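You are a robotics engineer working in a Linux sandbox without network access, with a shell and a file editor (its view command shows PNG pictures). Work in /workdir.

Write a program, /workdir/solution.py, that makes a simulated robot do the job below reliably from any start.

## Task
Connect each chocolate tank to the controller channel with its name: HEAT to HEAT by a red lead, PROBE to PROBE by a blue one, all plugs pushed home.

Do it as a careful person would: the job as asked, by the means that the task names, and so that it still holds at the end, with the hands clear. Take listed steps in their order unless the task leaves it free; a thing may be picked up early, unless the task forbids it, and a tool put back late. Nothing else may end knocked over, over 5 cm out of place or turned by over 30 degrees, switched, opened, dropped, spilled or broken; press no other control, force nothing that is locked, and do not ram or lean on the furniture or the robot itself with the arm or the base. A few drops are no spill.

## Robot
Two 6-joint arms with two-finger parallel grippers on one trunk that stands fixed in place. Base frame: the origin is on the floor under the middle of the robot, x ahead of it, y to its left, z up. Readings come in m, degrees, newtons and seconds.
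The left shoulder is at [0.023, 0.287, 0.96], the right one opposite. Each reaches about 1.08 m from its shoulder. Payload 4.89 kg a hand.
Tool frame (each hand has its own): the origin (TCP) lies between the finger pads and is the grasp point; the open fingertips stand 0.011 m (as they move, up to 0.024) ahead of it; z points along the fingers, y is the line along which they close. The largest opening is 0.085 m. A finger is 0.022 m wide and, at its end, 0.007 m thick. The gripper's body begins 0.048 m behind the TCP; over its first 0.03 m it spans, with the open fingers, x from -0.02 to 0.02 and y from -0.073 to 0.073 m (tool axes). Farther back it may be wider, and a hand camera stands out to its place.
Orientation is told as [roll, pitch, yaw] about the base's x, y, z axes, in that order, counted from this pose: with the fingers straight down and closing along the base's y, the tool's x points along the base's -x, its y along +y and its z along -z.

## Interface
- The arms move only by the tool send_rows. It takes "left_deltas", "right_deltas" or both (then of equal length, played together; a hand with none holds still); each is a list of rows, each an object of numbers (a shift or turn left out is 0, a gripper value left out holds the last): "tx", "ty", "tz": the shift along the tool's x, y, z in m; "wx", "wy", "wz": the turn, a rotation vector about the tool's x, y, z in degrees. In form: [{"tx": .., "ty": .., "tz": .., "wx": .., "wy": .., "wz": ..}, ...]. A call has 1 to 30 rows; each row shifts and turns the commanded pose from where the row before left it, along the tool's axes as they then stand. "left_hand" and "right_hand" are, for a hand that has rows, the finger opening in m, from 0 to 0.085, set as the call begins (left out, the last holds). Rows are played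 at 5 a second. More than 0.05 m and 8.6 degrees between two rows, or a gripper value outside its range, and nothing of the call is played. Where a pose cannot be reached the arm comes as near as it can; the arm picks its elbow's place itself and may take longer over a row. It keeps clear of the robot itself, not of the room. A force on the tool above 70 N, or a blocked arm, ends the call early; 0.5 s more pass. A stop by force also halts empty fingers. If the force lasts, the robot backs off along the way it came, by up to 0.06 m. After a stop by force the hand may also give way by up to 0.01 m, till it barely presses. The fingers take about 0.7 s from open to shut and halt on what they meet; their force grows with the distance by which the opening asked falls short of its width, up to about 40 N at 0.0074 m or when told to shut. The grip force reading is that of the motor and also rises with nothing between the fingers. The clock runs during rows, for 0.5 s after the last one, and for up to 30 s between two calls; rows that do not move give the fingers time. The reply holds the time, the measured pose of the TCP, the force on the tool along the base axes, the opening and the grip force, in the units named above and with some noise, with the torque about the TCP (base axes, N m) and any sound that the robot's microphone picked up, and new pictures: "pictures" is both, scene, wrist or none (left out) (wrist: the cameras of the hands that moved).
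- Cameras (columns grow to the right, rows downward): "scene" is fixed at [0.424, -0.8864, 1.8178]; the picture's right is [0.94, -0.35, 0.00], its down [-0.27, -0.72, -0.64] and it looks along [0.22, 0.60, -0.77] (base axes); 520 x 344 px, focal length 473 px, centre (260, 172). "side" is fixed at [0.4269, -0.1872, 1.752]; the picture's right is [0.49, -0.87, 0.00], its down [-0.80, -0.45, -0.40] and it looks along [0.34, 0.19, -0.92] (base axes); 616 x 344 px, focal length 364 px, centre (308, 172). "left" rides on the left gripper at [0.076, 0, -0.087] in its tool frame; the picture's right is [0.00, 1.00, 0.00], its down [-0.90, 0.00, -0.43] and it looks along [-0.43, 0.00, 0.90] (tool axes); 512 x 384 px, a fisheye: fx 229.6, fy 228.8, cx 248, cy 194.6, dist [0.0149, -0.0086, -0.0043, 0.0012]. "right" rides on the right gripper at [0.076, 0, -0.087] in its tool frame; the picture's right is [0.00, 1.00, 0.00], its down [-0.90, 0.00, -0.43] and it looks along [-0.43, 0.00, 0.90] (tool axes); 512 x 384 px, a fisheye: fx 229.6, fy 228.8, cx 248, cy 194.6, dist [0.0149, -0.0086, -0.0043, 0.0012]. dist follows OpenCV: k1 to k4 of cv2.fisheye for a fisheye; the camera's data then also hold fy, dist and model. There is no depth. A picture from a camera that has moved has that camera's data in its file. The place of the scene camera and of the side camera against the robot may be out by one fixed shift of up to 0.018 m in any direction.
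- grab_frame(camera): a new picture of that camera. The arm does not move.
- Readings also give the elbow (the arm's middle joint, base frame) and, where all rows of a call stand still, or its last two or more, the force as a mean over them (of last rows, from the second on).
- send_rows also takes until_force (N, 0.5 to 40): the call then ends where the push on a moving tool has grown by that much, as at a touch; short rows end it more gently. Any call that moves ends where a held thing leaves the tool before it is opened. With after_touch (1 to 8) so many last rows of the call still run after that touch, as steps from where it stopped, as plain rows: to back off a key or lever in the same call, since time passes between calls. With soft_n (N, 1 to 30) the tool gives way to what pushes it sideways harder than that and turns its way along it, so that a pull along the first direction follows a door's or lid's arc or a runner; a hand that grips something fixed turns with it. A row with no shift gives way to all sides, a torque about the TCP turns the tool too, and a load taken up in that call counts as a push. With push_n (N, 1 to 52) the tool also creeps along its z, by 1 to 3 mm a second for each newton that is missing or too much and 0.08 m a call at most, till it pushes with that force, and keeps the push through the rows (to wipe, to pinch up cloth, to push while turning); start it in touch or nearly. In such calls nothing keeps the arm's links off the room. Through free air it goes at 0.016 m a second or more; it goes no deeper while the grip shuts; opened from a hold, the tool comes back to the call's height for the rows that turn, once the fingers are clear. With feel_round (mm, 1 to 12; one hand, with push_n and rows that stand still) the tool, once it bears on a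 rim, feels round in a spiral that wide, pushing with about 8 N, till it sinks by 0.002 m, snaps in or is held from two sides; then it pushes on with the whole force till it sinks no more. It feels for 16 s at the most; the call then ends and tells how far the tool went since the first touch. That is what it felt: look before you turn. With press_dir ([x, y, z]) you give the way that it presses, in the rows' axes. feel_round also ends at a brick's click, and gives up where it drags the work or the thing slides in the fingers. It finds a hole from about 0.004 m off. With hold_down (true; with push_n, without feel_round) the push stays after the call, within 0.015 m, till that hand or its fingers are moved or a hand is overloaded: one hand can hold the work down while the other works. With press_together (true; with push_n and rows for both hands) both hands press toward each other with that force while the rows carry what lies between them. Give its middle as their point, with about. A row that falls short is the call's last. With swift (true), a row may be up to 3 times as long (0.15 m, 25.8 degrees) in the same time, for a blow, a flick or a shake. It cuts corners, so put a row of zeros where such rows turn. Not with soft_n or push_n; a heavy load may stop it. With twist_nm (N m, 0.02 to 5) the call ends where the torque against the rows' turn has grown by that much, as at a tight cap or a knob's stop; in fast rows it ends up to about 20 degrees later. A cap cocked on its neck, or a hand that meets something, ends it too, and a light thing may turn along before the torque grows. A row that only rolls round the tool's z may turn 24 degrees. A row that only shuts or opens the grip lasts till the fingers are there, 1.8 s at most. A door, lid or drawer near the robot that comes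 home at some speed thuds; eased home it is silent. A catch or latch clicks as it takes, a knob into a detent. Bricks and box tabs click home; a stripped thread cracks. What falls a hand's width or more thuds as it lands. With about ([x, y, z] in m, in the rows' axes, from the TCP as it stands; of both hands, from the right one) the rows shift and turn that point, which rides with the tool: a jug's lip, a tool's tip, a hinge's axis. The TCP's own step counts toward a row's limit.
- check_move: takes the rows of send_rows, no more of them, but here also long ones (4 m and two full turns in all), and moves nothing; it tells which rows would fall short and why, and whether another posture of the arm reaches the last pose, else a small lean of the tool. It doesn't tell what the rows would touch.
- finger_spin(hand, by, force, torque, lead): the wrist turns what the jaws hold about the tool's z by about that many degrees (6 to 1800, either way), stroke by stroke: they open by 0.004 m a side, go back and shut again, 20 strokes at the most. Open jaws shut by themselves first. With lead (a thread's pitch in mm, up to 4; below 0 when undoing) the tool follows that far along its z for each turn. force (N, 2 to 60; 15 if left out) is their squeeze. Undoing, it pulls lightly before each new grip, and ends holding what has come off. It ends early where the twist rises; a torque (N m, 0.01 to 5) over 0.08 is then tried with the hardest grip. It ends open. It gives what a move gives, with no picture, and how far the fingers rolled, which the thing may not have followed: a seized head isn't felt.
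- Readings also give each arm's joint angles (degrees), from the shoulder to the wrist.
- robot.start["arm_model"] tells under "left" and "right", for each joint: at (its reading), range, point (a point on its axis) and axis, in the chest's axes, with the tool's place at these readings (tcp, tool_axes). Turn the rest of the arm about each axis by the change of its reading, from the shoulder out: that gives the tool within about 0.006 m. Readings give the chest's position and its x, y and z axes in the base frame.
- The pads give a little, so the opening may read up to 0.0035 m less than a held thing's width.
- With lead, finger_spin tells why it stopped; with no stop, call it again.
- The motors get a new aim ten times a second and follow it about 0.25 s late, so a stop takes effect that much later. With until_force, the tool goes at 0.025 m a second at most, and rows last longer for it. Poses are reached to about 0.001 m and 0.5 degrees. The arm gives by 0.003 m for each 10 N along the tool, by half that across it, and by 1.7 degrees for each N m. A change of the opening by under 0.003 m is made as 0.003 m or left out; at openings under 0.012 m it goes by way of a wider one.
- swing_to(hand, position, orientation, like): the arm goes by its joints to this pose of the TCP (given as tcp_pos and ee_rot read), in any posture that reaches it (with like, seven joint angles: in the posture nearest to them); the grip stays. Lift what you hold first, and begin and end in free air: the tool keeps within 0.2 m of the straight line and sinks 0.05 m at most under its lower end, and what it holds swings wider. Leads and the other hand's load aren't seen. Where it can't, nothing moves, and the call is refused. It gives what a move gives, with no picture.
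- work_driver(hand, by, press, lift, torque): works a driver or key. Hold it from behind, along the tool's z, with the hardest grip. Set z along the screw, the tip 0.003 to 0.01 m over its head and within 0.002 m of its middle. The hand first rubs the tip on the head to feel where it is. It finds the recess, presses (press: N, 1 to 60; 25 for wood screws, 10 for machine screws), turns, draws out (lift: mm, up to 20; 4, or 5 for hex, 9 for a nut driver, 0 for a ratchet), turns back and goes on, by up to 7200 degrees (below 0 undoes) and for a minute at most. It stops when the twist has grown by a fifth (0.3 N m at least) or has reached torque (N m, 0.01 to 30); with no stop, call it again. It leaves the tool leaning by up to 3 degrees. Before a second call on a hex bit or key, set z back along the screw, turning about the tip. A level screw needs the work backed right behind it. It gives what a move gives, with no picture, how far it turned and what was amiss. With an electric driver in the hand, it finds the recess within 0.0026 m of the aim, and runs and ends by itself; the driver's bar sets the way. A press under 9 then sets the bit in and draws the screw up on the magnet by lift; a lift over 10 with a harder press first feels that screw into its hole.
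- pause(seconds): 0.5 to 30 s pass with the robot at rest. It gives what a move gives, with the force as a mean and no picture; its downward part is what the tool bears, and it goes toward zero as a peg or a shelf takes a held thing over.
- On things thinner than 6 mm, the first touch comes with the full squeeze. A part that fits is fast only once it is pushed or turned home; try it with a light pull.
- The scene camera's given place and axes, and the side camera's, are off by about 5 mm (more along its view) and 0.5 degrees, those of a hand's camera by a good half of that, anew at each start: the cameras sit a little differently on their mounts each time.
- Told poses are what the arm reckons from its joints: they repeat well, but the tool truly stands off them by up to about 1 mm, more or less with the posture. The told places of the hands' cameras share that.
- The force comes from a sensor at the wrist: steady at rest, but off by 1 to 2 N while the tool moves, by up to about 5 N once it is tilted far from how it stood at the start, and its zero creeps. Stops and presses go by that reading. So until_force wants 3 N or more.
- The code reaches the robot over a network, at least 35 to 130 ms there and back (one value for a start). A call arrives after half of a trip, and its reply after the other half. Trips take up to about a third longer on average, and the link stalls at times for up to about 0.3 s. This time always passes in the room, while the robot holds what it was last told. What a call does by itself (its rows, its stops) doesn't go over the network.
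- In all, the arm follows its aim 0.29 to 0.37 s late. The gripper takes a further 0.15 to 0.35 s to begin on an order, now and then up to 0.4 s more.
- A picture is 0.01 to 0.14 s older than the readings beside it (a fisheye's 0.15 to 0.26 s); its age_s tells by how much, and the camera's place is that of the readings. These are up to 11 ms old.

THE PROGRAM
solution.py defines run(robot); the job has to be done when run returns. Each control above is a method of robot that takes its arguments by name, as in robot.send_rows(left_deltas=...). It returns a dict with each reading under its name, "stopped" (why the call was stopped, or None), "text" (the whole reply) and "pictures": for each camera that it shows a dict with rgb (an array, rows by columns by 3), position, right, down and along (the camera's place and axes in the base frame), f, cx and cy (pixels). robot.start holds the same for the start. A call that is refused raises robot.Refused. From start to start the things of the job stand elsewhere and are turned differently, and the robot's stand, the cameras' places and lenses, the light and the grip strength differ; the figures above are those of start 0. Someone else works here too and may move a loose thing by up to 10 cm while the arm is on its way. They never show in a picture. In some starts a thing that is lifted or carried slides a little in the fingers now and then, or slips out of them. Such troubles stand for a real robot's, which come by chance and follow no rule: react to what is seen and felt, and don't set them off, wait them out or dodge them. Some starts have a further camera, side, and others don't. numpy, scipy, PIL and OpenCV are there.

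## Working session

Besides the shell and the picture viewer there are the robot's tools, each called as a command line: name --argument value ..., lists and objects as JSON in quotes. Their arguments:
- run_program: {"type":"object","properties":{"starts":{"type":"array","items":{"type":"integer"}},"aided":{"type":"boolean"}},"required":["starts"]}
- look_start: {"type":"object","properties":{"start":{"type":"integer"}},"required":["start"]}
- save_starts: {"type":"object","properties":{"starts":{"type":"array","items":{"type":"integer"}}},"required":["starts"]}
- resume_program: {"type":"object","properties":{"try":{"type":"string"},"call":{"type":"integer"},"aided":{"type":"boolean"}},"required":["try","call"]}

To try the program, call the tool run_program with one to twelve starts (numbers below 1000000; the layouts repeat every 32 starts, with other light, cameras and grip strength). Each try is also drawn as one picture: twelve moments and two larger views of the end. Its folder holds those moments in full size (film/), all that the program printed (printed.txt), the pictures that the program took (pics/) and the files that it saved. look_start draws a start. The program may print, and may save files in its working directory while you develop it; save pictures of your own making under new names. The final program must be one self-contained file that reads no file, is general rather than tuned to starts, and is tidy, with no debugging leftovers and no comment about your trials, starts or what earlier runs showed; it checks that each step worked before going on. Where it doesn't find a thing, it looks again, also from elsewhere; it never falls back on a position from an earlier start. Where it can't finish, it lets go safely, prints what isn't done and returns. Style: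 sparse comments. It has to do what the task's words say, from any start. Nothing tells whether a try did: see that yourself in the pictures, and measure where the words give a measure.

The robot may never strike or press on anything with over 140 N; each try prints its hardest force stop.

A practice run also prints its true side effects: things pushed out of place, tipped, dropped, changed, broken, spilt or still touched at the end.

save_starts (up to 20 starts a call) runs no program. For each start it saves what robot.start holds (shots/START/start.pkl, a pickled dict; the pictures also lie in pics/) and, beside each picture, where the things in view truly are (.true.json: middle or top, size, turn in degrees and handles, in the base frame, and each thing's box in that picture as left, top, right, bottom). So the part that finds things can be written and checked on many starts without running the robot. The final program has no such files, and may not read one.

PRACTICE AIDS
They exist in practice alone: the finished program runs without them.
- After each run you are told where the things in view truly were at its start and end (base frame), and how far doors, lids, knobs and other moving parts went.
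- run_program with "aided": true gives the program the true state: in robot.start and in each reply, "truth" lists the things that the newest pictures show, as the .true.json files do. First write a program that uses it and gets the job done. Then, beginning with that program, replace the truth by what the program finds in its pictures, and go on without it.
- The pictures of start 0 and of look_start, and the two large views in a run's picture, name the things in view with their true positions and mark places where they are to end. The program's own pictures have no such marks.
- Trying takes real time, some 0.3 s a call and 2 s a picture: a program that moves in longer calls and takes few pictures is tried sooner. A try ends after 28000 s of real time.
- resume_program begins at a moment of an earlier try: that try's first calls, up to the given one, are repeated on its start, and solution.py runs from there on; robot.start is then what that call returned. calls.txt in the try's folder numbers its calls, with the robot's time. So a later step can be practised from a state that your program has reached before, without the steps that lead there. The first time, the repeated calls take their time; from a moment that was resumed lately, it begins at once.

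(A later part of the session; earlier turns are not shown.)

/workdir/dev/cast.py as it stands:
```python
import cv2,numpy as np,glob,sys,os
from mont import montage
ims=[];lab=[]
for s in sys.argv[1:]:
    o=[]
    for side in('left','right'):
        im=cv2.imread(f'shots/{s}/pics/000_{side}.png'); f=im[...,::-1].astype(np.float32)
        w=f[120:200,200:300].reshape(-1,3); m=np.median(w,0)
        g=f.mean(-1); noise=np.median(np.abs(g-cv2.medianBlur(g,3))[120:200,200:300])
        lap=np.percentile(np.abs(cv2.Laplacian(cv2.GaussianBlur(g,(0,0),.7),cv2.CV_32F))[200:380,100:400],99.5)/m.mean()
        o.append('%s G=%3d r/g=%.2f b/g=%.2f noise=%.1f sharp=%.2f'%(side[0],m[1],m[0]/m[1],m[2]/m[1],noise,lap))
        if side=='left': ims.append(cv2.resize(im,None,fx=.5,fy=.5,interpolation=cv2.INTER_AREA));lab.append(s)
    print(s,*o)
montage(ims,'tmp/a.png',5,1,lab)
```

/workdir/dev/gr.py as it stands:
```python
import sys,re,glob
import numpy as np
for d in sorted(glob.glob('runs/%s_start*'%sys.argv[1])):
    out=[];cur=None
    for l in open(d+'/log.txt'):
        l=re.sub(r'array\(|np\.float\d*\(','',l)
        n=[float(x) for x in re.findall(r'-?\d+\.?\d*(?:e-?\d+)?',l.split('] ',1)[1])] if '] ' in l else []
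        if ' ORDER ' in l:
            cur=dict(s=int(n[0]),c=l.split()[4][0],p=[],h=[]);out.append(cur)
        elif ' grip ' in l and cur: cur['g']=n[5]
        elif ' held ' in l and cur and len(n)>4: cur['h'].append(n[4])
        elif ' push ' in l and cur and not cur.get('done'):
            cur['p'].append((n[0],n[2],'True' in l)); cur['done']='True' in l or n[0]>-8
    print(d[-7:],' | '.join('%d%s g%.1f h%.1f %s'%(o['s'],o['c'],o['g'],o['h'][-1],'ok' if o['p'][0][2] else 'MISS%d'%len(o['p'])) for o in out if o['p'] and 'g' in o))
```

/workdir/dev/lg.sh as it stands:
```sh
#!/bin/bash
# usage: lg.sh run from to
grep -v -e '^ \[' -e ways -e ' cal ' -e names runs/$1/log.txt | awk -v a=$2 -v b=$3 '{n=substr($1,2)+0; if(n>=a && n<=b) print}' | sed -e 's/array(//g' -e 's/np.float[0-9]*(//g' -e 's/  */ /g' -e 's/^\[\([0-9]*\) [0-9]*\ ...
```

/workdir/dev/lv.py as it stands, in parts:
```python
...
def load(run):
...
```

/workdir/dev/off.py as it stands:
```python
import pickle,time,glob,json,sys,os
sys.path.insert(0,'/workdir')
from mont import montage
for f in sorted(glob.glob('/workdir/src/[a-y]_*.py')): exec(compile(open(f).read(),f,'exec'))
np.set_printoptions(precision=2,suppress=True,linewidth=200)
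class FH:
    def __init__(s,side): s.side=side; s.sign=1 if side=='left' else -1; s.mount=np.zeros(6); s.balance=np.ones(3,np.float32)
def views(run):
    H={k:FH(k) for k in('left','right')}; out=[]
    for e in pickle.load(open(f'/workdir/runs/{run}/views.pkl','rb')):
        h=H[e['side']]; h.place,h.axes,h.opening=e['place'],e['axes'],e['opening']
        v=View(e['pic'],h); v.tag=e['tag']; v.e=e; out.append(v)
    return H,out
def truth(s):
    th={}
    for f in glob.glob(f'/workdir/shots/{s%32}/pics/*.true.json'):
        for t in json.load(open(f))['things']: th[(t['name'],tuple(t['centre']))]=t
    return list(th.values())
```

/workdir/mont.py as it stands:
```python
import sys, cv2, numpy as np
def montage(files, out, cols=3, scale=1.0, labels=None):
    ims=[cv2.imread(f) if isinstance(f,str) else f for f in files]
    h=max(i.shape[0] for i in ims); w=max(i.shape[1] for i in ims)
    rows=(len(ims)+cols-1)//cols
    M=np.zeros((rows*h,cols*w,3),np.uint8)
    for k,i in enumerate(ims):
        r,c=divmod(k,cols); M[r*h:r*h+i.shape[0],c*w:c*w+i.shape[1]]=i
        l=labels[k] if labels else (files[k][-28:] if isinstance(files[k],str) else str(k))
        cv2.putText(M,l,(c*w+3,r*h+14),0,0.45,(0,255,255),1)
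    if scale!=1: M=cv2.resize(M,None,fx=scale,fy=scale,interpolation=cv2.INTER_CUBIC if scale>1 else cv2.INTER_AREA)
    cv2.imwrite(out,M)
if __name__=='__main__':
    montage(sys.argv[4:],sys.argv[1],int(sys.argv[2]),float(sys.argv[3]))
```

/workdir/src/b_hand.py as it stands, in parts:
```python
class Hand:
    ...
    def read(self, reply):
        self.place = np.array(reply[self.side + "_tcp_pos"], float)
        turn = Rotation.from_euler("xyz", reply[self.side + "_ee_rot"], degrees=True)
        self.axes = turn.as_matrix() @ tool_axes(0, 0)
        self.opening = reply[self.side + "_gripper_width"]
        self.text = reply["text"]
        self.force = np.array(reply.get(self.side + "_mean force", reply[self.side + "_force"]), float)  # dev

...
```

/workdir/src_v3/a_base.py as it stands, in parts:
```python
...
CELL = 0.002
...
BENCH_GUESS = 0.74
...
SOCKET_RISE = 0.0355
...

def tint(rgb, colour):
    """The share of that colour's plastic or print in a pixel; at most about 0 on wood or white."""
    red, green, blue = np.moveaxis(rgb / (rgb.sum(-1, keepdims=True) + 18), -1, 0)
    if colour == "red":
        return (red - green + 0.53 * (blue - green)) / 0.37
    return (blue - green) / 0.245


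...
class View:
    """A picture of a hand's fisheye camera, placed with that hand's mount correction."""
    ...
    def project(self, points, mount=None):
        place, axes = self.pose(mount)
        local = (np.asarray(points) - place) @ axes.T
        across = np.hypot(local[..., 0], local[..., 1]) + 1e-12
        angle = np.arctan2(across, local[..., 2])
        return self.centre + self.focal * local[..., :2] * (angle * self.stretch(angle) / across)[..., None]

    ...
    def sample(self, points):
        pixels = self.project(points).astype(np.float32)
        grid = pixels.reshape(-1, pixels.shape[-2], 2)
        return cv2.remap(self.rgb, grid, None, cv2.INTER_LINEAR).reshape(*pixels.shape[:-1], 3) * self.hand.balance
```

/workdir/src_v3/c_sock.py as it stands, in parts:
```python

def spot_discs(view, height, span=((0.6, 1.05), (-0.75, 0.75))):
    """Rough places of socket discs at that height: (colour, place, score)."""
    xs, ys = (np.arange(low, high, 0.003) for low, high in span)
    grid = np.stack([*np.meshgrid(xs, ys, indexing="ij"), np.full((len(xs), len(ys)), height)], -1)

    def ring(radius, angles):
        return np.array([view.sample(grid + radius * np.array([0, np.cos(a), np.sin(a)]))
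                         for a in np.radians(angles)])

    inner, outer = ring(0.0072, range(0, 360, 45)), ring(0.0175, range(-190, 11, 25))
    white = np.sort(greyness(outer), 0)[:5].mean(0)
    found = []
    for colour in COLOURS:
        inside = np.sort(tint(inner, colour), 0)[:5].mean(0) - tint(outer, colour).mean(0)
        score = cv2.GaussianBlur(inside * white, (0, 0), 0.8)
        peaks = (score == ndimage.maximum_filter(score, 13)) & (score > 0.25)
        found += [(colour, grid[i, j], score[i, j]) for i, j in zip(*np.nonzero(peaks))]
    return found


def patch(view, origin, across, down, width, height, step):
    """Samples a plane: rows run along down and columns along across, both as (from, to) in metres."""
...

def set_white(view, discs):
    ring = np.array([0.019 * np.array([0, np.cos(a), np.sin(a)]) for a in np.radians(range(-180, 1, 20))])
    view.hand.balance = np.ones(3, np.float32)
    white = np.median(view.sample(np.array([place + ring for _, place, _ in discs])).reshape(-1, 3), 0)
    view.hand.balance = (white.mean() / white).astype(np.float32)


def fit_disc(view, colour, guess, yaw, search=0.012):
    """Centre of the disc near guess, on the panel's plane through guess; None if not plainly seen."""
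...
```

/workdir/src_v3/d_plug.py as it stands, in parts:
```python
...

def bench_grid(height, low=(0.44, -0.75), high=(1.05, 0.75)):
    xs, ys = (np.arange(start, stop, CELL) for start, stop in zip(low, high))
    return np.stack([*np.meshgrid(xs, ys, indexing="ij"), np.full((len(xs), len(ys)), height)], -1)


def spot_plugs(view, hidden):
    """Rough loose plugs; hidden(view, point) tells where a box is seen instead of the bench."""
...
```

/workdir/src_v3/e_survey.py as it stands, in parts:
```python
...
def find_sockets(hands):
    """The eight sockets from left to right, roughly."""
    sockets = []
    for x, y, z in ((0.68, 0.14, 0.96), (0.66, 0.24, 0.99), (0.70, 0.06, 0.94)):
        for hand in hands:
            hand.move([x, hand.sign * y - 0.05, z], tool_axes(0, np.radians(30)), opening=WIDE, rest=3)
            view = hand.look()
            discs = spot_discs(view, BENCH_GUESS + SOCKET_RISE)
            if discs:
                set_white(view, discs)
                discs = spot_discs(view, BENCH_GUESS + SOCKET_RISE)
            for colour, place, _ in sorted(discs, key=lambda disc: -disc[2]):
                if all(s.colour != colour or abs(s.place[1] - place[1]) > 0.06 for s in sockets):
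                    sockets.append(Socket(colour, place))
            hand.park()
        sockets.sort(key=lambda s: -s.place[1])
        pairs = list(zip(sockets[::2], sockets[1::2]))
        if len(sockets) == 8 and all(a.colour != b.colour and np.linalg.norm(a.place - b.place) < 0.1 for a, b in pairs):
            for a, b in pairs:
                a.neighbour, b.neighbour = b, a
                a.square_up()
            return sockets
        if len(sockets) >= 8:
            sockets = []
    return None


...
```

View /workdir/tmp/a.png

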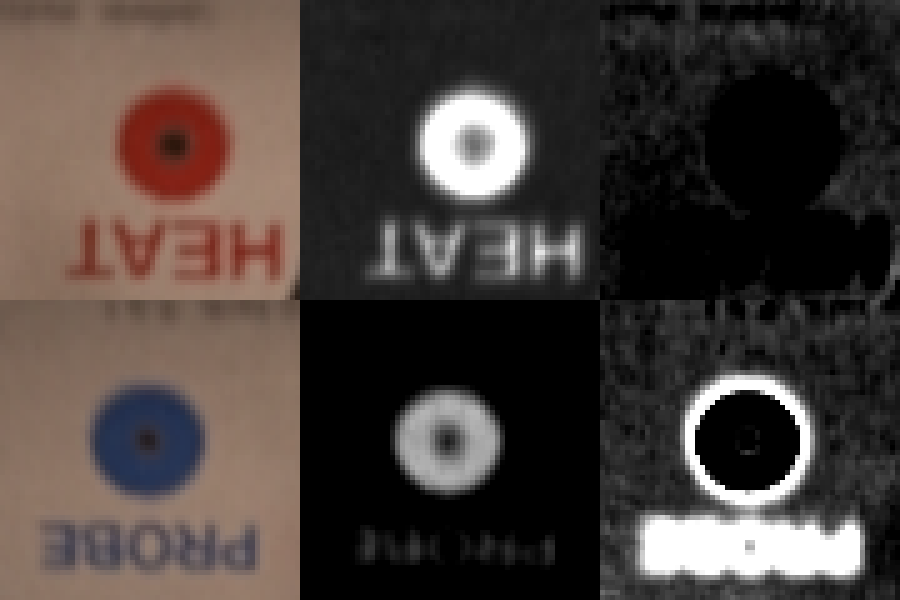

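```bash
cd /workdir && sed -i 's/^from mont/sys.path.insert(0,"\/workdir")\nfrom mont/' dev/cast.py && python3 dev/cast.py 0 $(seq 5024 32 5632)
```

```text
0 l G=125 r/g=1.12 b/g=0.79 noise=0.3 sharp=0.33 r G= 68 r/g=0.82 b/g=1.13 noise=1.0 sharp=0.58
5024 l G=145 r/g=1.19 b/g=0.70 noise=0.3 sharp=0.26 r G=118 r/g=1.19 b/g=0.71 noise=0.3 sharp=0.27
5056 l G=123 r/g=1.13 b/g=0.74 noise=0.7 sharp=0.28 r G=154 r/g=1.12 b/g=0.75 noise=1.0 sharp=0.27
5088 l G=170 r/g=1.15 b/g=0.72 noise=0.3 sharp=0.20 r G=177 r/g=1.20 b/g=0.73 noise=0.3 sharp=0.26
5120 l G=149 r/g=1.11 b/g=0.77 noise=0.3 sharp=0.31 r G=145 r/g=1.07 b/g=0.77 noise=0.3 sharp=0.16
5152 l G=137 r/g=1.16 b/g=0.77 noise=0.3 sharp=0.28 r G=147 r/g=1.20 b/g=0.76 noise=0.7 sharp=0.23
5184 l G=169 r/g=1.21 b/g=0.70 noise=0.3 sharp=0.24 r G=152 r/g=1.22 b/g=0.70 noise=0.0 sharp=0.26
5216 l G=145 r/g=1.17 b/g=0.73 noise=0.3 sharp=0.27 r G=165 r/g=1.17 b/g=0.74 noise=0.7 sharp=0.35
5248 l G=188 r/g=1.12 b/g=0.78 noise=0.0 sharp=0.19 r G=152 r/g=1.13 b/g=0.77 noise=0.3 sharp=0.25
5280 l G= 88 r/g=1.12 b/g=0.93 noise=0.3 sharp=0.50 r G=163 r/g=1.14 b/g=0.76 noise=0.7 sharp=0.34
5312 l G=153 r/g=1.24 b/g=0.67 noise=0.3 sharp=0.27 r G= 77 r/g=0.94 b/g=1.00 noise=0.3 sharp=0.48
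5344 l G=110 r/g=1.31 b/g=0.88 noise=0.7 sharp=0.46 r G=156 r/g=1.19 b/g=0.76 noise=0.0 sharp=0.27
5376 l G=176 r/g=1.19 b/g=0.76 noise=0.3 sharp=0.26 r G=176 r/g=1.19 b/g=0.76 noise=0.3 sharp=0.26
5408 l G=150 r/g=1.19 b/g=0.73 noise=0.3 sharp=0.16 r G=145 r/g=1.21 b/g=0.72 noise=0.3 sharp=0.36
5440 l G=117 r/g=1.21 b/g=0.75 noise=0.3 sharp=0.35 r G=119 r/g=1.21 b/g=0.71 noise=0.3 sharp=0.35
5472 l G=165 r/g=1.18 b/g=0.72 noise=1.0 sharp=0.24 r G=128 r/g=1.22 b/g=0.75 noise=0.3 sharp=0.28
5504 l G=154 r/g=1.14 b/g=0.75 noise=0.3 sharp=0.29 r G=131 r/g=1.13 b/g=0.75 noise=0.7 sharp=0.32
5536 l G=163 r/g=1.13 b/g=0.74 noise=0.3 sharp=0.17 r G=133 r/g=1.17 b/g=0.78 noise=0.3 sharp=0.29
5568 l G=150 r/g=1.24 b/g=0.69 noise=0.3 sharp=0.26 r G=151 r/g=1.23 b/g=0.72 noise=0.3 sharp=0.32
5600 l G=146 r/g=1.14 b/g=0.75 noise=0.7 sharp=0.40 r G=135 r/g=1.23 b/g=0.72 noise=0.3 sharp=0.26
5632 l G=162 r/g=1.15 b/g=0.73 noise=1.0 sharp=0.32 r G=162 r/g=1.13 b/g=0.73 noise=0.3 sharp=0.30
```

View /workdir/tmp/a.png

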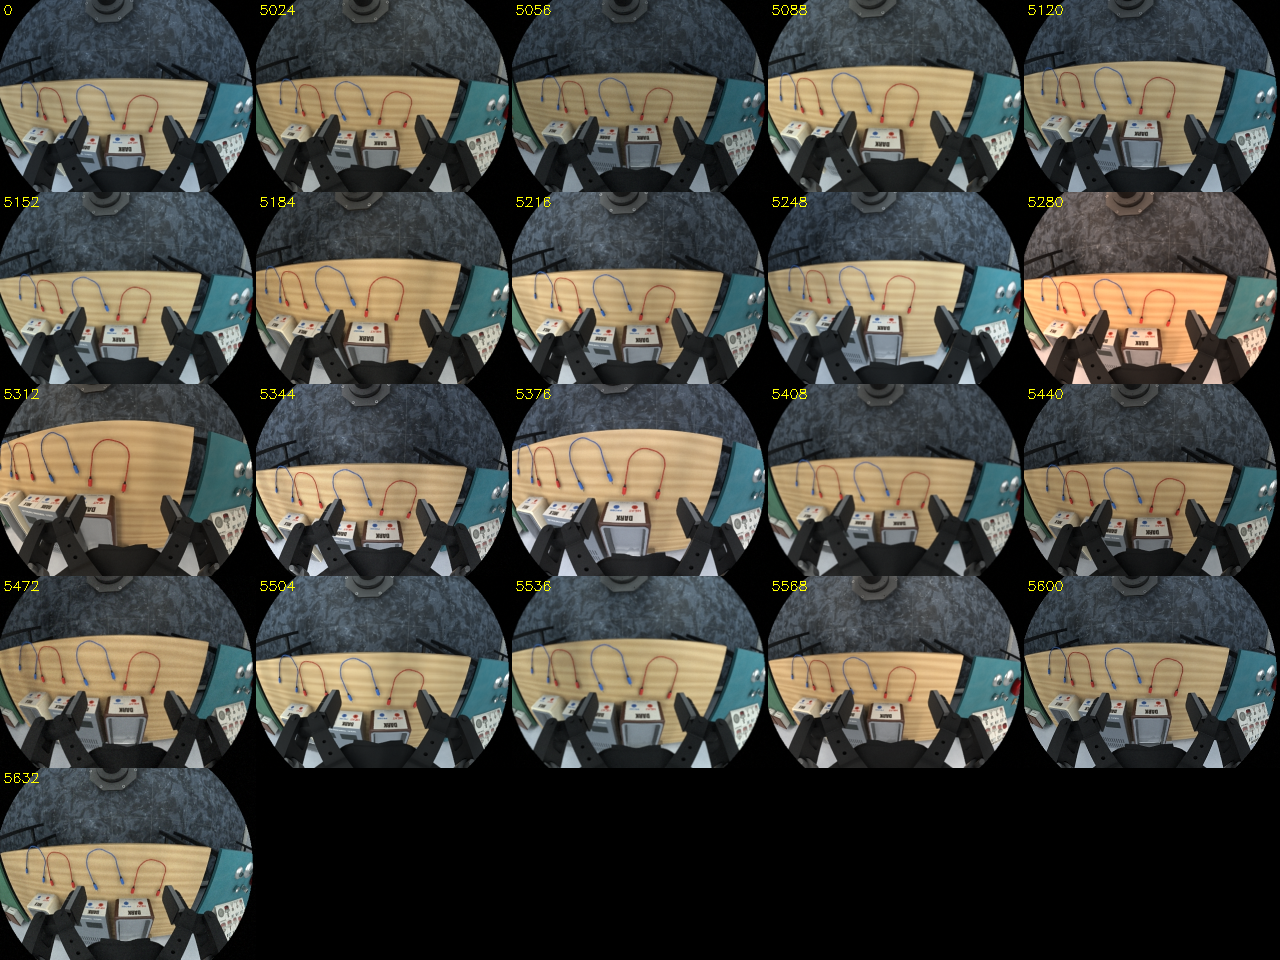

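save_starts --starts '[6000,6001,6002,6003,6004,6005,6006,6007,6008,6009,6010,6011,6012,6013,6014,6015,6016,6017,6018,6019]'

```text
shots/6000: start.pkl, pics/000_scene.true.json, pics/000_right.true.json, pics/000_left.true.json, pics/000_side.true.json
shots/6001: start.pkl, pics/000_scene.true.json, pics/000_right.true.json, pics/000_left.true.json, pics/000_side.true.json
shots/6002: start.pkl, pics/000_scene.true.json, pics/000_right.true.json, pics/000_left.true.json, pics/000_side.true.json
shots/6003: start.pkl, pics/000_scene.true.json, pics/000_right.true.json, pics/000_left.true.json, pics/000_side.true.json
shots/6004: start.pkl, pics/000_scene.true.json, pics/000_right.true.json, pics/000_left.true.json, pics/000_side.true.json
shots/6005: start.pkl, pics/000_scene.true.json, pics/000_right.true.json, pics/000_left.true.json, pics/000_side.true.json
shots/6006: start.pkl, pics/000_scene.true.json, pics/000_right.true.json, pics/000_left.true.json, pics/000_side.true.json
shots/6007: start.pkl, pics/000_scene.true.json, pics/000_right.true.json, pics/000_left.true.json, pics/000_side.true.json
shots/6008: start.pkl, pics/000_scene.true.json, pics/000_right.true.json, pics/000_left.true.json, pics/000_side.true.json
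shots/6009: start.pkl, pics/000_scene.true.json, pics/000_right.true.json, pics/000_left.true.json, pics/000_side.true.json
shots/6010: start.pkl, pics/000_scene.true.json, pics/000_right.true.json, pics/000_left.true.json, pics/000_side.true.json
shots/6011: start.pkl, pics/000_scene.true.json, pics/000_right.true.json, pics/000_left.true.json, pics/000_side.true.json
shots/6012: start.pkl, pics/000_scene.true.json, pics/000_right.true.json, pics/000_left.true.json, pics/000_side.true.json
shots/6013: start.pkl, pics/000_scene.true.json, pics/000_right.true.json, pics/000_left.true.json, pics/000_side.true.json
shots/6014: start.pkl, pics/000_scene.true.json, pics/000_right.true.json, pics/000_left.true.json, pics/000_side.true.json
shots/6015: start.pkl, pics/000_scene.true.json, pics/000_right.true.json, pics/000_left.true.json, pics/000_side.true.json
shots/6016: start.pkl, pics/000_scene.true.json, pics/000_right.true.json, pics/000_left.true.json, pics/000_side.true.json
shots/6017: start.pkl, pics/000_scene.true.json, pics/000_right.true.json, pics/000_left.true.json, pics/000_side.true.json
shots/6018: start.pkl, pics/000_scene.true.json, pics/000_right.true.json, pics/000_left.true.json, pics/000_side.true.json
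shots/6019: start.pkl, pics/000_scene.true.json, pics/000_right.true.json, pics/000_left.true.json, pics/000_side.true.json
```

save_starts --starts '[6020,6021,6022,6023,6024,6025,6026,6027,6028,6029,6030,6031,6032,6033,6034,6035,6036,6037,6038,6039]'

```text
shots/6020: start.pkl, pics/000_scene.true.json, pics/000_right.true.json, pics/000_left.true.json, pics/000_side.true.json
shots/6021: start.pkl, pics/000_scene.true.json, pics/000_right.true.json, pics/000_left.true.json, pics/000_side.true.json
shots/6022: start.pkl, pics/000_scene.true.json, pics/000_right.true.json, pics/000_left.true.json, pics/000_side.true.json
shots/6023: start.pkl, pics/000_scene.true.json, pics/000_right.true.json, pics/000_left.true.json, pics/000_side.true.json
shots/6024: start.pkl, pics/000_scene.true.json, pics/000_right.true.json, pics/000_left.true.json, pics/000_side.true.json
shots/6025: start.pkl, pics/000_scene.true.json, pics/000_right.true.json, pics/000_left.true.json, pics/000_side.true.json
shots/6026: start.pkl, pics/000_scene.true.json, pics/000_right.true.json, pics/000_left.true.json, pics/000_side.true.json
shots/6027: start.pkl, pics/000_scene.true.json, pics/000_right.true.json, pics/000_left.true.json, pics/000_side.true.json
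shots/6028: start.pkl, pics/000_scene.true.json, pics/000_right.true.json, pics/000_left.true.json, pics/000_side.true.json
shots/6029: start.pkl, pics/000_scene.true.json, pics/000_right.true.json, pics/000_left.true.json, pics/000_side.true.json
shots/6030: start.pkl, pics/000_scene.true.json, pics/000_right.true.json, pics/000_left.true.json, pics/000_side.true.json
shots/6031: start.pkl, pics/000_scene.true.json, pics/000_right.true.json, pics/000_left.true.json, pics/000_side.true.json
shots/6032: start.pkl, pics/000_scene.true.json, pics/000_right.true.json, pics/000_left.true.json, pics/000_side.true.json
shots/6033: start.pkl, pics/000_scene.true.json, pics/000_right.true.json, pics/000_left.true.json, pics/000_side.true.json
shots/6034: start.pkl, pics/000_scene.true.json, pics/000_right.true.json, pics/000_left.true.json, pics/000_side.true.json
shots/6035: start.pkl, pics/000_scene.true.json, pics/000_right.true.json, pics/000_left.true.json, pics/000_side.true.json
shots/6036: start.pkl, pics/000_scene.true.json, pics/000_right.true.json, pics/000_left.true.json, pics/000_side.true.json
shots/6037: start.pkl, pics/000_scene.true.json, pics/000_right.true.json, pics/000_left.true.json, pics/000_side.true.json
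shots/6038: start.pkl, pics/000_scene.true.json, pics/000_right.true.json, pics/000_left.true.json, pics/000_side.true.json
shots/6039: start.pkl, pics/000_scene.true.json, pics/000_right.true.json, pics/000_left.true.json, pics/000_side.true.json
```

save_starts --starts '[6040,6041,6042,6043,6044,6045,6046,6047,6048,6049,6050,6051,6052,6053,6054,6055,6056,6057,6058,6059]'

```text
shots/6040: start.pkl, pics/000_scene.true.json, pics/000_right.true.json, pics/000_left.true.json, pics/000_side.true.json
shots/6041: start.pkl, pics/000_scene.true.json, pics/000_right.true.json, pics/000_left.true.json, pics/000_side.true.json
shots/6042: start.pkl, pics/000_scene.true.json, pics/000_right.true.json, pics/000_left.true.json, pics/000_side.true.json
shots/6043: start.pkl, pics/000_scene.true.json, pics/000_right.true.json, pics/000_left.true.json, pics/000_side.true.json
shots/6044: start.pkl, pics/000_scene.true.json, pics/000_right.true.json, pics/000_left.true.json, pics/000_side.true.json
shots/6045: start.pkl, pics/000_scene.true.json, pics/000_right.true.json, pics/000_left.true.json, pics/000_side.true.json
shots/6046: start.pkl, pics/000_scene.true.json, pics/000_right.true.json, pics/000_left.true.json, pics/000_side.true.json
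shots/6047: start.pkl, pics/000_scene.true.json, pics/000_right.true.json, pics/000_left.true.json, pics/000_side.true.json
shots/6048: start.pkl, pics/000_scene.true.json, pics/000_right.true.json, pics/000_left.true.json, pics/000_side.true.json
shots/6049: start.pkl, pics/000_scene.true.json, pics/000_right.true.json, pics/000_left.true.json, pics/000_side.true.json
shots/6050: start.pkl, pics/000_scene.true.json, pics/000_right.true.json, pics/000_left.true.json, pics/000_side.true.json
shots/6051: start.pkl, pics/000_scene.true.json, pics/000_right.true.json, pics/000_left.true.json, pics/000_side.true.json
shots/6052: start.pkl, pics/000_scene.true.json, pics/000_right.true.json, pics/000_left.true.json, pics/000_side.true.json
shots/6053: start.pkl, pics/000_scene.true.json, pics/000_right.true.json, pics/000_left.true.json, pics/000_side.true.json
shots/6054: start.pkl, pics/000_scene.true.json, pics/000_right.true.json, pics/000_left.true.json, pics/000_side.true.json
shots/6055: start.pkl, pics/000_scene.true.json, pics/000_right.true.json, pics/000_left.true.json, pics/000_side.true.json
shots/6056: start.pkl, pics/000_scene.true.json, pics/000_right.true.json, pics/000_left.true.json, pics/000_side.true.json
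shots/6057: start.pkl, pics/000_scene.true.json, pics/000_right.true.json, pics/000_left.true.json, pics/000_side.true.json
shots/6058: start.pkl, pics/000_scene.true.json, pics/000_right.true.json, pics/000_left.true.json, pics/000_side.true.json
shots/6059: start.pkl, pics/000_scene.true.json, pics/000_right.true.json, pics/000_left.true.json, pics/000_side.true.json
```

save_starts --starts '[6060,6061,6062,6063,6064,6065,6066,6067,6068,6069,6070,6071,6072,6073,6074,6075,6076,6077,6078,6079]'

```text
shots/6060: start.pkl, pics/000_scene.true.json, pics/000_right.true.json, pics/000_left.true.json, pics/000_side.true.json
shots/6061: start.pkl, pics/000_scene.true.json, pics/000_right.true.json, pics/000_left.true.json, pics/000_side.true.json
shots/6062: start.pkl, pics/000_scene.true.json, pics/000_right.true.json, pics/000_left.true.json, pics/000_side.true.json
shots/6063: start.pkl, pics/000_scene.true.json, pics/000_right.true.json, pics/000_left.true.json, pics/000_side.true.json
shots/6064: start.pkl, pics/000_scene.true.json, pics/000_right.true.json, pics/000_left.true.json, pics/000_side.true.json
shots/6065: start.pkl, pics/000_scene.true.json, pics/000_right.true.json, pics/000_left.true.json, pics/000_side.true.json
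shots/6066: start.pkl, pics/000_scene.true.json, pics/000_right.true.json, pics/000_left.true.json, pics/000_side.true.json
shots/6067: start.pkl, pics/000_scene.true.json, pics/000_right.true.json, pics/000_left.true.json, pics/000_side.true.json
shots/6068: start.pkl, pics/000_scene.true.json, pics/000_right.true.json, pics/000_left.true.json, pics/000_side.true.json
shots/6069: start.pkl, pics/000_scene.true.json, pics/000_right.true.json, pics/000_left.true.json, pics/000_side.true.json
shots/6070: start.pkl, pics/000_scene.true.json, pics/000_right.true.json, pics/000_left.true.json, pics/000_side.true.json
shots/6071: start.pkl, pics/000_scene.true.json, pics/000_right.true.json, pics/000_left.true.json, pics/000_side.true.json
shots/6072: start.pkl, pics/000_scene.true.json, pics/000_right.true.json, pics/000_left.true.json, pics/000_side.true.json
shots/6073: start.pkl, pics/000_scene.true.json, pics/000_right.true.json, pics/000_left.true.json, pics/000_side.true.json
shots/6074: start.pkl, pics/000_scene.true.json, pics/000_right.true.json, pics/000_left.true.json, pics/000_side.true.json
shots/6075: start.pkl, pics/000_scene.true.json, pics/000_right.true.json, pics/000_left.true.json, pics/000_side.true.json
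shots/6076: start.pkl, pics/000_scene.true.json, pics/000_right.true.json, pics/000_left.true.json, pics/000_side.true.json
shots/6077: start.pkl, pics/000_scene.true.json, pics/000_right.true.json, pics/000_left.true.json, pics/000_side.true.json
shots/6078: start.pkl, pics/000_scene.true.json, pics/000_right.true.json, pics/000_left.true.json, pics/000_side.true.json
shots/6079: start.pkl, pics/000_scene.true.json, pics/000_right.true.json, pics/000_left.true.json, pics/000_side.true.json
```

```bash
cd /workdir && cat > dev/cast.py <<'E'
exec(open('/workdir/dev/off.py').read())
rows=[]
for d in sorted(glob.glob('/workdir/shots/*')):
    s=int(os.path.basename(d)); st=pickle.load(open(d+'/start.pkl','rb'))
    for side in('left','right'):
        h=FH(side); v=View(st['pictures'][side],h)
        g=bench_grid(0.74,(0.56,-0.3),(0.72,0.2))
        m=np.median(v.sample(g).reshape(-1,3),0)
        f=v.rgb.mean(-1); px=v.project(g[::4,::4]).reshape(-1,2).astype(int).clip(0,[511,383])
        noise=np.median(np.abs(f-cv2.GaussianBlur(f,(0,0),1))[px[:,1],px[:,0]])/m.mean()*100
        a=cv2.GaussianBlur(f,(0,0),.6); b=cv2.GaussianBlur(f,(0,0),2.0)
        gr=lambda x:np.percentile(np.hypot(*np.gradient(x))[100:330,100:400],99.5)
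        rows.append((s,side,m[1],m[0]/m[1],m[2]/m[1],m[0]/m[2],noise,gr(a)/gr(b)))
names=['G','r/g','b/g','r/b','noise','sharp']
A=np.array([r[2:] for r in rows])
for k,n in enumerate(names):
    o=np.argsort(A[:,k]); fmt=lambda i:'%d%s:%.2f'%(rows[i][0],rows[i][1][0],A[i,k])
    print(n,'median %.2f'%np.median(A[:,k]),'| low',*map(fmt,o[:5]),'| high',*map(fmt,o[::-1][:6]))
E
python3 dev/cast.py
```

```text
G median 156.12 | low 6042r:95.38 6010r:98.64 6074r:109.62 6036l:115.42 11r:119.10 | high 6049r:236.61 6012l:218.76 31r:210.73 6043r:204.90 6062r:197.75 13r:196.74
r/g median 1.18 | low 6030l:1.06 5120r:1.07 6049r:1.07 6029r:1.09 30r:1.09 | high 5280l:1.42 6042r:1.38 6074r:1.36 6074l:1.32 6010r:1.31 6010l:1.29
b/g median 0.73 | low 6036l:0.66 6036r:0.66 5280l:0.66 6014r:0.67 27r:0.67 | high 6023l:0.85 30r:0.84 30l:0.83 2r:0.83 2l:0.83 6042r:0.82
r/b median 1.61 | low 30r:1.30 6030l:1.30 6023l:1.32 30l:1.33 6025l:1.35 | high 5280l:2.15 23r:1.91 6036l:1.88 6014r:1.87 6036r:1.86 6074r:1.85
noise median 0.76 | low 6012l:0.38 5280l:0.40 6067r:0.43 18r:0.43 13r:0.44 | high 6042r:1.44 6074r:1.36 6011l:1.35 6065r:1.32 11r:1.31 6010r:1.28
sharp median 2.02 | low 18r:1.67 10r:1.67 6071l:1.67 5120r:1.67 6065l:1.69 | high 6078r:2.42 6040l:2.42 6063l:2.41 6053r:2.41 6019r:2.40 6064r:2.38
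```

```bash
cd /workdir && python3 - <<'E'
def sub(path, old, new):
    s=open(path).read(); assert s.count(old)==1,(path,old,s.count(old)); open(path,'w').write(s.replace(old,new))
C='src/c_sock.py'; S='src/e_survey.py'
sub(C,'''def spot_discs(view, height, span=((0.6, 1.05), (-0.75, 0.75))):
    """Rough places of socket discs at that height: (colour, place, score)."""
    xs, ys = (np.arange(low, high, 0.003) for low, high in span)
    grid = np.stack([*np.meshgrid(xs, ys, indexing="ij"), np.full((len(xs), len(ys)), height)], -1)
''','''def spot_discs(view):
    """Rough places of socket discs, the plainest first: (colour, place, score)."""
    grid = bench_grid(BENCH_GUESS + SOCKET_RISE, low=(0.6, -0.75), cell=0.003)
''')
sub(C,'''    return found


def patch''','''    return sorted(found, key=lambda disc: -disc[2])


def set_white(view):
    """Sets the hand's white balance by the labels round the discs, which are sought under several colour casts."""
    def plainest(warmth):
        view.hand.balance = np.array([1 / warmth, 1, warmth], np.float32)
        return spot_discs(view)[:4]

    discs = max(map(plainest, (0.92, 1.06, 1.2, 1.35)), key=lambda found: sum(score for _, _, score in found))
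    view.hand.balance = np.ones(3, np.float32)
    if discs:
        ring = np.array([0.019 * np.array([0, np.cos(a), np.sin(a)]) for a in np.radians(range(-180, 1, 20))])
        white = np.median(view.sample(np.array([place + ring for _, place, _ in discs])).reshape(-1, 3), 0)
        view.hand.balance = (white.mean() / white).astype(np.float32)


def patch''')
sub(C,'''def set_white(view, discs):
    ring = np.array([0.019 * np.array([0, np.cos(a), np.sin(a)]) for a in np.radians(range(-180, 1, 20))])
    view.hand.balance = np.ones(3, np.float32)
    white = np.median(view.sample(np.array([place + ring for _, place, _ in discs])).reshape(-1, 3), 0)
    view.hand.balance = (white.mean() / white).astype(np.float32)


''','')
sub(S,'''            discs = spot_discs(view, BENCH_GUESS + SOCKET_RISE)
            if discs:
                set_white(view, discs)
                discs = spot_discs(view, BENCH_GUESS + SOCKET_RISE)
            for colour, place, _ in sorted(discs, key=lambda disc: -disc[2]):
''','''            set_white(view)
            for colour, place, _ in spot_discs(view):
''')
sub('src/d_plug.py','''def bench_grid(height, low=(0.44, -0.75), high=(1.05, 0.75)):
    xs, ys = (np.arange(start, stop, CELL) for start, stop in zip(low, high))
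    return np.stack([*np.meshgrid(xs, ys, indexing="ij"), np.full((len(xs), len(ys)), height)], -1)


''','')
sub('src/a_base.py','''def tint(rgb, colour):''','''def bench_grid(height, low=(0.44, -0.75), high=(1.05, 0.75), cell=CELL):
    xs, ys = (np.arange(start, stop, cell) for start, stop in zip(low, high))
    return np.stack([*np.meshgrid(xs, ys, indexing="ij"), np.full((len(xs), len(ys)), height)], -1)


def tint(rgb, colour):''')
E
./build.sh; nproc
cat > dev/twb.py <<'E'
exec(open('/workdir/dev/lv.py').read().split("if __name__")[0])
from multiprocessing import Pool
cv2.setNumThreads(1)
def first2(run):
    out=[]
    with open(f'/workdir/runs/{run}/views.pkl','rb') as f:
        for _ in range(2):
            e=pickle.load(f); out.append(View(e['pic'],FH(e['side'])))
    return out
def one(run):
    V=first2(run); raw=[v.rgb.copy() for v in V]; res=[]; base=None
    for g in ((1,1,1),(1.2,1,.8),(.88,1,1.14),(1.12,.92,1.05),(.95,1.07,.92),(.6,.55,.5),(1.75,1.5,1.3)):
        S=[]; B=[]
        for v,r in zip(V,raw):
            v.rgb=np.clip(r*np.float32(g),0,255).round()
            set_white(v); B.append(v.hand.balance*g/np.mean(v.hand.balance*g))
            for c,p,_ in spot_discs(v):
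                if all(k!=c or abs(q[1]-p[1])>0.06 for k,q in S): S.append((c,p))
        if base is None: base=B
        res.append('%d(%.2f)'%(len(S),np.abs(np.array(B)-base).max()))
    return run,base,res
runs=sorted(os.path.basename(d) for d in glob.glob('/workdir/runs/0[12][09]_start*') if os.path.basename(d)[:3] in('019','020'))
t=time.time()
with Pool(4) as p:
    for run,base,res in p.imap(one,runs): print(run,base[0],*res)
print(time.time()-t)
E
python3 dev/twb.py
```

```text
1121 solution.py
2
019_start47 [0.95 0.97 1.08] 8(0.00) 8(0.00) 8(0.00) 8(0.00) 8(0.01) 8(0.00) 8(0.15)
019_start48 [0.98 0.98 1.04] 8(0.00) 8(0.02) 8(0.00) 8(0.00) 8(0.00) 8(0.00) 8(0.18)
019_start50 [0.97 0.96 1.07] 8(0.00) 8(0.00) 8(0.00) 8(0.00) 8(0.00) 8(0.00) 8(0.12)
019_start51 [0.96 0.97 1.07] 8(0.00) 8(0.00) 8(0.00) 8(0.00) 8(0.00) 8(0.00) 8(0.14)
019_start53 [1.   0.97 1.03] 8(0.00) 8(0.00) 8(0.00) 8(0.00) 8(0.00) 8(0.00) 8(0.06)
019_start54 [1.   0.97 1.04] 8(0.00) 8(0.00) 8(0.00) 8(0.00) 8(0.00) 8(0.00) 8(0.05)
019_start55 [0.96 1.   1.04] 8(0.00) 8(0.00) 8(0.00) 8(0.00) 8(0.00) 8(0.00) 8(0.18)
019_start56 [0.97 0.99 1.04] 8(0.00) 8(0.00) 8(0.00) 8(0.00) 8(0.00) 8(0.00) 8(0.13)
019_start57 [1.02 0.97 1.01] 8(0.00) 8(0.00) 8(0.00) 8(0.00) 8(0.00) 8(0.00) 8(0.12)
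019_start58 [1.   0.98 1.02] 8(0.00) 8(0.00) 8(0.00) 8(0.00) 8(0.00) 8(0.01) 8(0.11)
019_start59 [1.01 0.99 1.  ] 8(0.00) 8(0.00) 8(0.00) 8(0.01) 8(0.01) 8(0.00) 8(0.04)
019_start60 [0.94 0.97 1.1 ] 8(0.00) 8(0.00) 8(0.00) 8(0.00) 8(0.00) 8(0.00) 8(0.20)
020_start32 [0.84 1.01 1.15] 8(0.00) 8(0.00) 8(0.00) 8(0.00) 8(0.01) 8(0.01) 8(0.01)
020_start35 [0.96 0.99 1.06] 8(0.00) 8(0.01) 8(0.00) 8(0.01) 8(0.00) 8(0.01) 8(0.05)
020_start37 [0.91 0.99 1.1 ] 8(0.00) 8(0.01) 8(0.00) 8(0.00) 8(0.01) 8(0.00) 8(0.01)
020_start38 [0.99 0.97 1.04] 8(0.00) 8(0.00) 8(0.00) 8(0.00) 8(0.00) 8(0.00) 8(0.13)
020_start39 [0.99 0.98 1.02] 8(0.00) 8(0.00) 8(0.00) 8(0.01) 8(0.00) 8(0.00) 8(0.10)
020_start40 [0.96 0.98 1.06] 8(0.00) 8(0.00) 8(0.00) 8(0.01) 8(0.01) 8(0.00) 8(0.09)
020_start41 [0.98 0.99 1.03] 8(0.00) 8(0.00) 8(0.00) 8(0.01) 8(0.00) 8(0.00) 8(0.17)
020_start42 [0.93 0.99 1.08] 8(0.00) 8(0.00) 8(0.00) 8(0.00) 8(0.00) 8(0.00) 8(0.06)
020_start44 [0.94 0.99 1.07] 8(0.00) 8(0.00) 8(0.00) 8(0.00) 8(0.00) 8(0.00) 8(0.08)
020_start61 [0.97 0.98 1.05] 8(0.00) 8(0.01) 8(0.00) 8(0.00) 8(0.00) 8(0.01) 8(0.05)
020_start62 [0.98 0.99 1.03] 8(0.00) 8(0.00) 8(0.00) 8(0.00) 8(0.00) 8(0.00) 8(0.02)
020_start63 [1.   0.98 1.02] 8(0.00) 8(0.00) 8(0.00) 8(0.00) 8(0.00) 8(0.00) 8(0.03)
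242.17188334465027
```

```bash
cd /workdir && for s in 39 40 41 44 61; do echo == $s; dev/lg.sh 020_start$s 0 999 130 | grep -B4 -e 'BAD LIFT' -e 'BAD GRIP' | grep -v -e touch -e ORDER -e '^--'; done; python3 dev/gr.py 020 | grep MISS
```

```text
== 39
[49] hover [ 0.8 -0.01 0.75] [0.25 0. ] 0.880 0.0
[50] grip 0.012 [-1. 0.53 21.56] [-0.51 -2.79] 0.802 0.0
[51] held ([ 8.88, -0.57, 0.05]), [-0.54, 35.4 ]), 0.75, 0.0)
[51] BAD LIFT True
[63] hover [ 0.82 -0.33 0.75] [-58.93 20. ] 0.862 0.0
[63] ENTRY [-2. 10. 0.]
[64] BAD GRIP 0.013 [ 0.82 -0.33 0.75]
== 40
[19] hover [ 0.81 -0.02 0.75] [3.93 0. ] 0.891 0.0
[20] grip 0.014 [-0.27 -0.47 20.07] [-0.82 -2.61] 0.831 0.0
[21] held ([ 4.84, -0.71, -0.02]), [-2.3 , 13.94]), 0.77, 0.0)
[21] BAD LIFT True
== 41
[61] hover [ 0.81 -0.31 0.75] [-39.79 0. ] 0.891 0.0
[62] grip 0.013 [-0.35 0.89 21.51] [ 0.17 -2.41] 0.848 0.0
[63] held ([5.87, 0.36, 0.01]), [ 0.79, 21.22]), 0.79, 0.0)
[63] BAD LIFT True
== 44
[31] hover [0.82 0.01 0.75] [-27.82 0. ] 0.865 0.0
[32] grip 0.012 [ 0.08 1.67 20.28] [ 0.9 -3.14] 0.818 0.0
[33] held ([7.4 , 0.06, 0.03]), [-0.46, 23.8 ]), 0.81, 0.0)
[33] BAD LIFT True
== 61
[31] hover [ 0.82 -0.34 0.75] [16.46 0. ] 0.880 0.0
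[32] grip 0.012 [-0.66 -0.34 22.26] [-0.33 -2.64] 0.853 0.0
[33] held ([ 4.52, -0.06, -0.01]), [ 0.17, 15.49]), 0.81, 0.0)
[33] BAD LIFT True
[54] hover [0.8 0.16 0.75] [-2.36 0. ] 0.871 0.0
[55] grip 0.012 [-0.08 0.72 20.29] [ 0.26 -2.85] 0.853 0.0
[56] held ([9.09, 0.08, 0.04]), [-0.21, 29.7 ]), 0.8, 0.0)
[56] BAD LIFT True
start37 5b g-3.8 h2.0 MISS1 | 7b g-2.6 h-0.2 ok | 6r g-3.5 h0.9 ok | 4r g-2.8 h0.8 ok | 3b g-3.0 h0.7 ok | 0r g-1.4 h1.6 ok | 2r g-2.6 h-1.2 ok | 1b g-2.9 h0.2 ok
start62 4r g-2.4 h0.8 ok | 1b g-2.5 h0.9 ok | 3b g-2.4 h0.5 ok | 2r g-2.7 h-0.3 ok | 0r g-1.7 h0.3 ok | 7b g-1.5 h1.0 ok | 5b g-2.2 h2.3 MISS1 | 6r g-2.2 h0.4 ok
```

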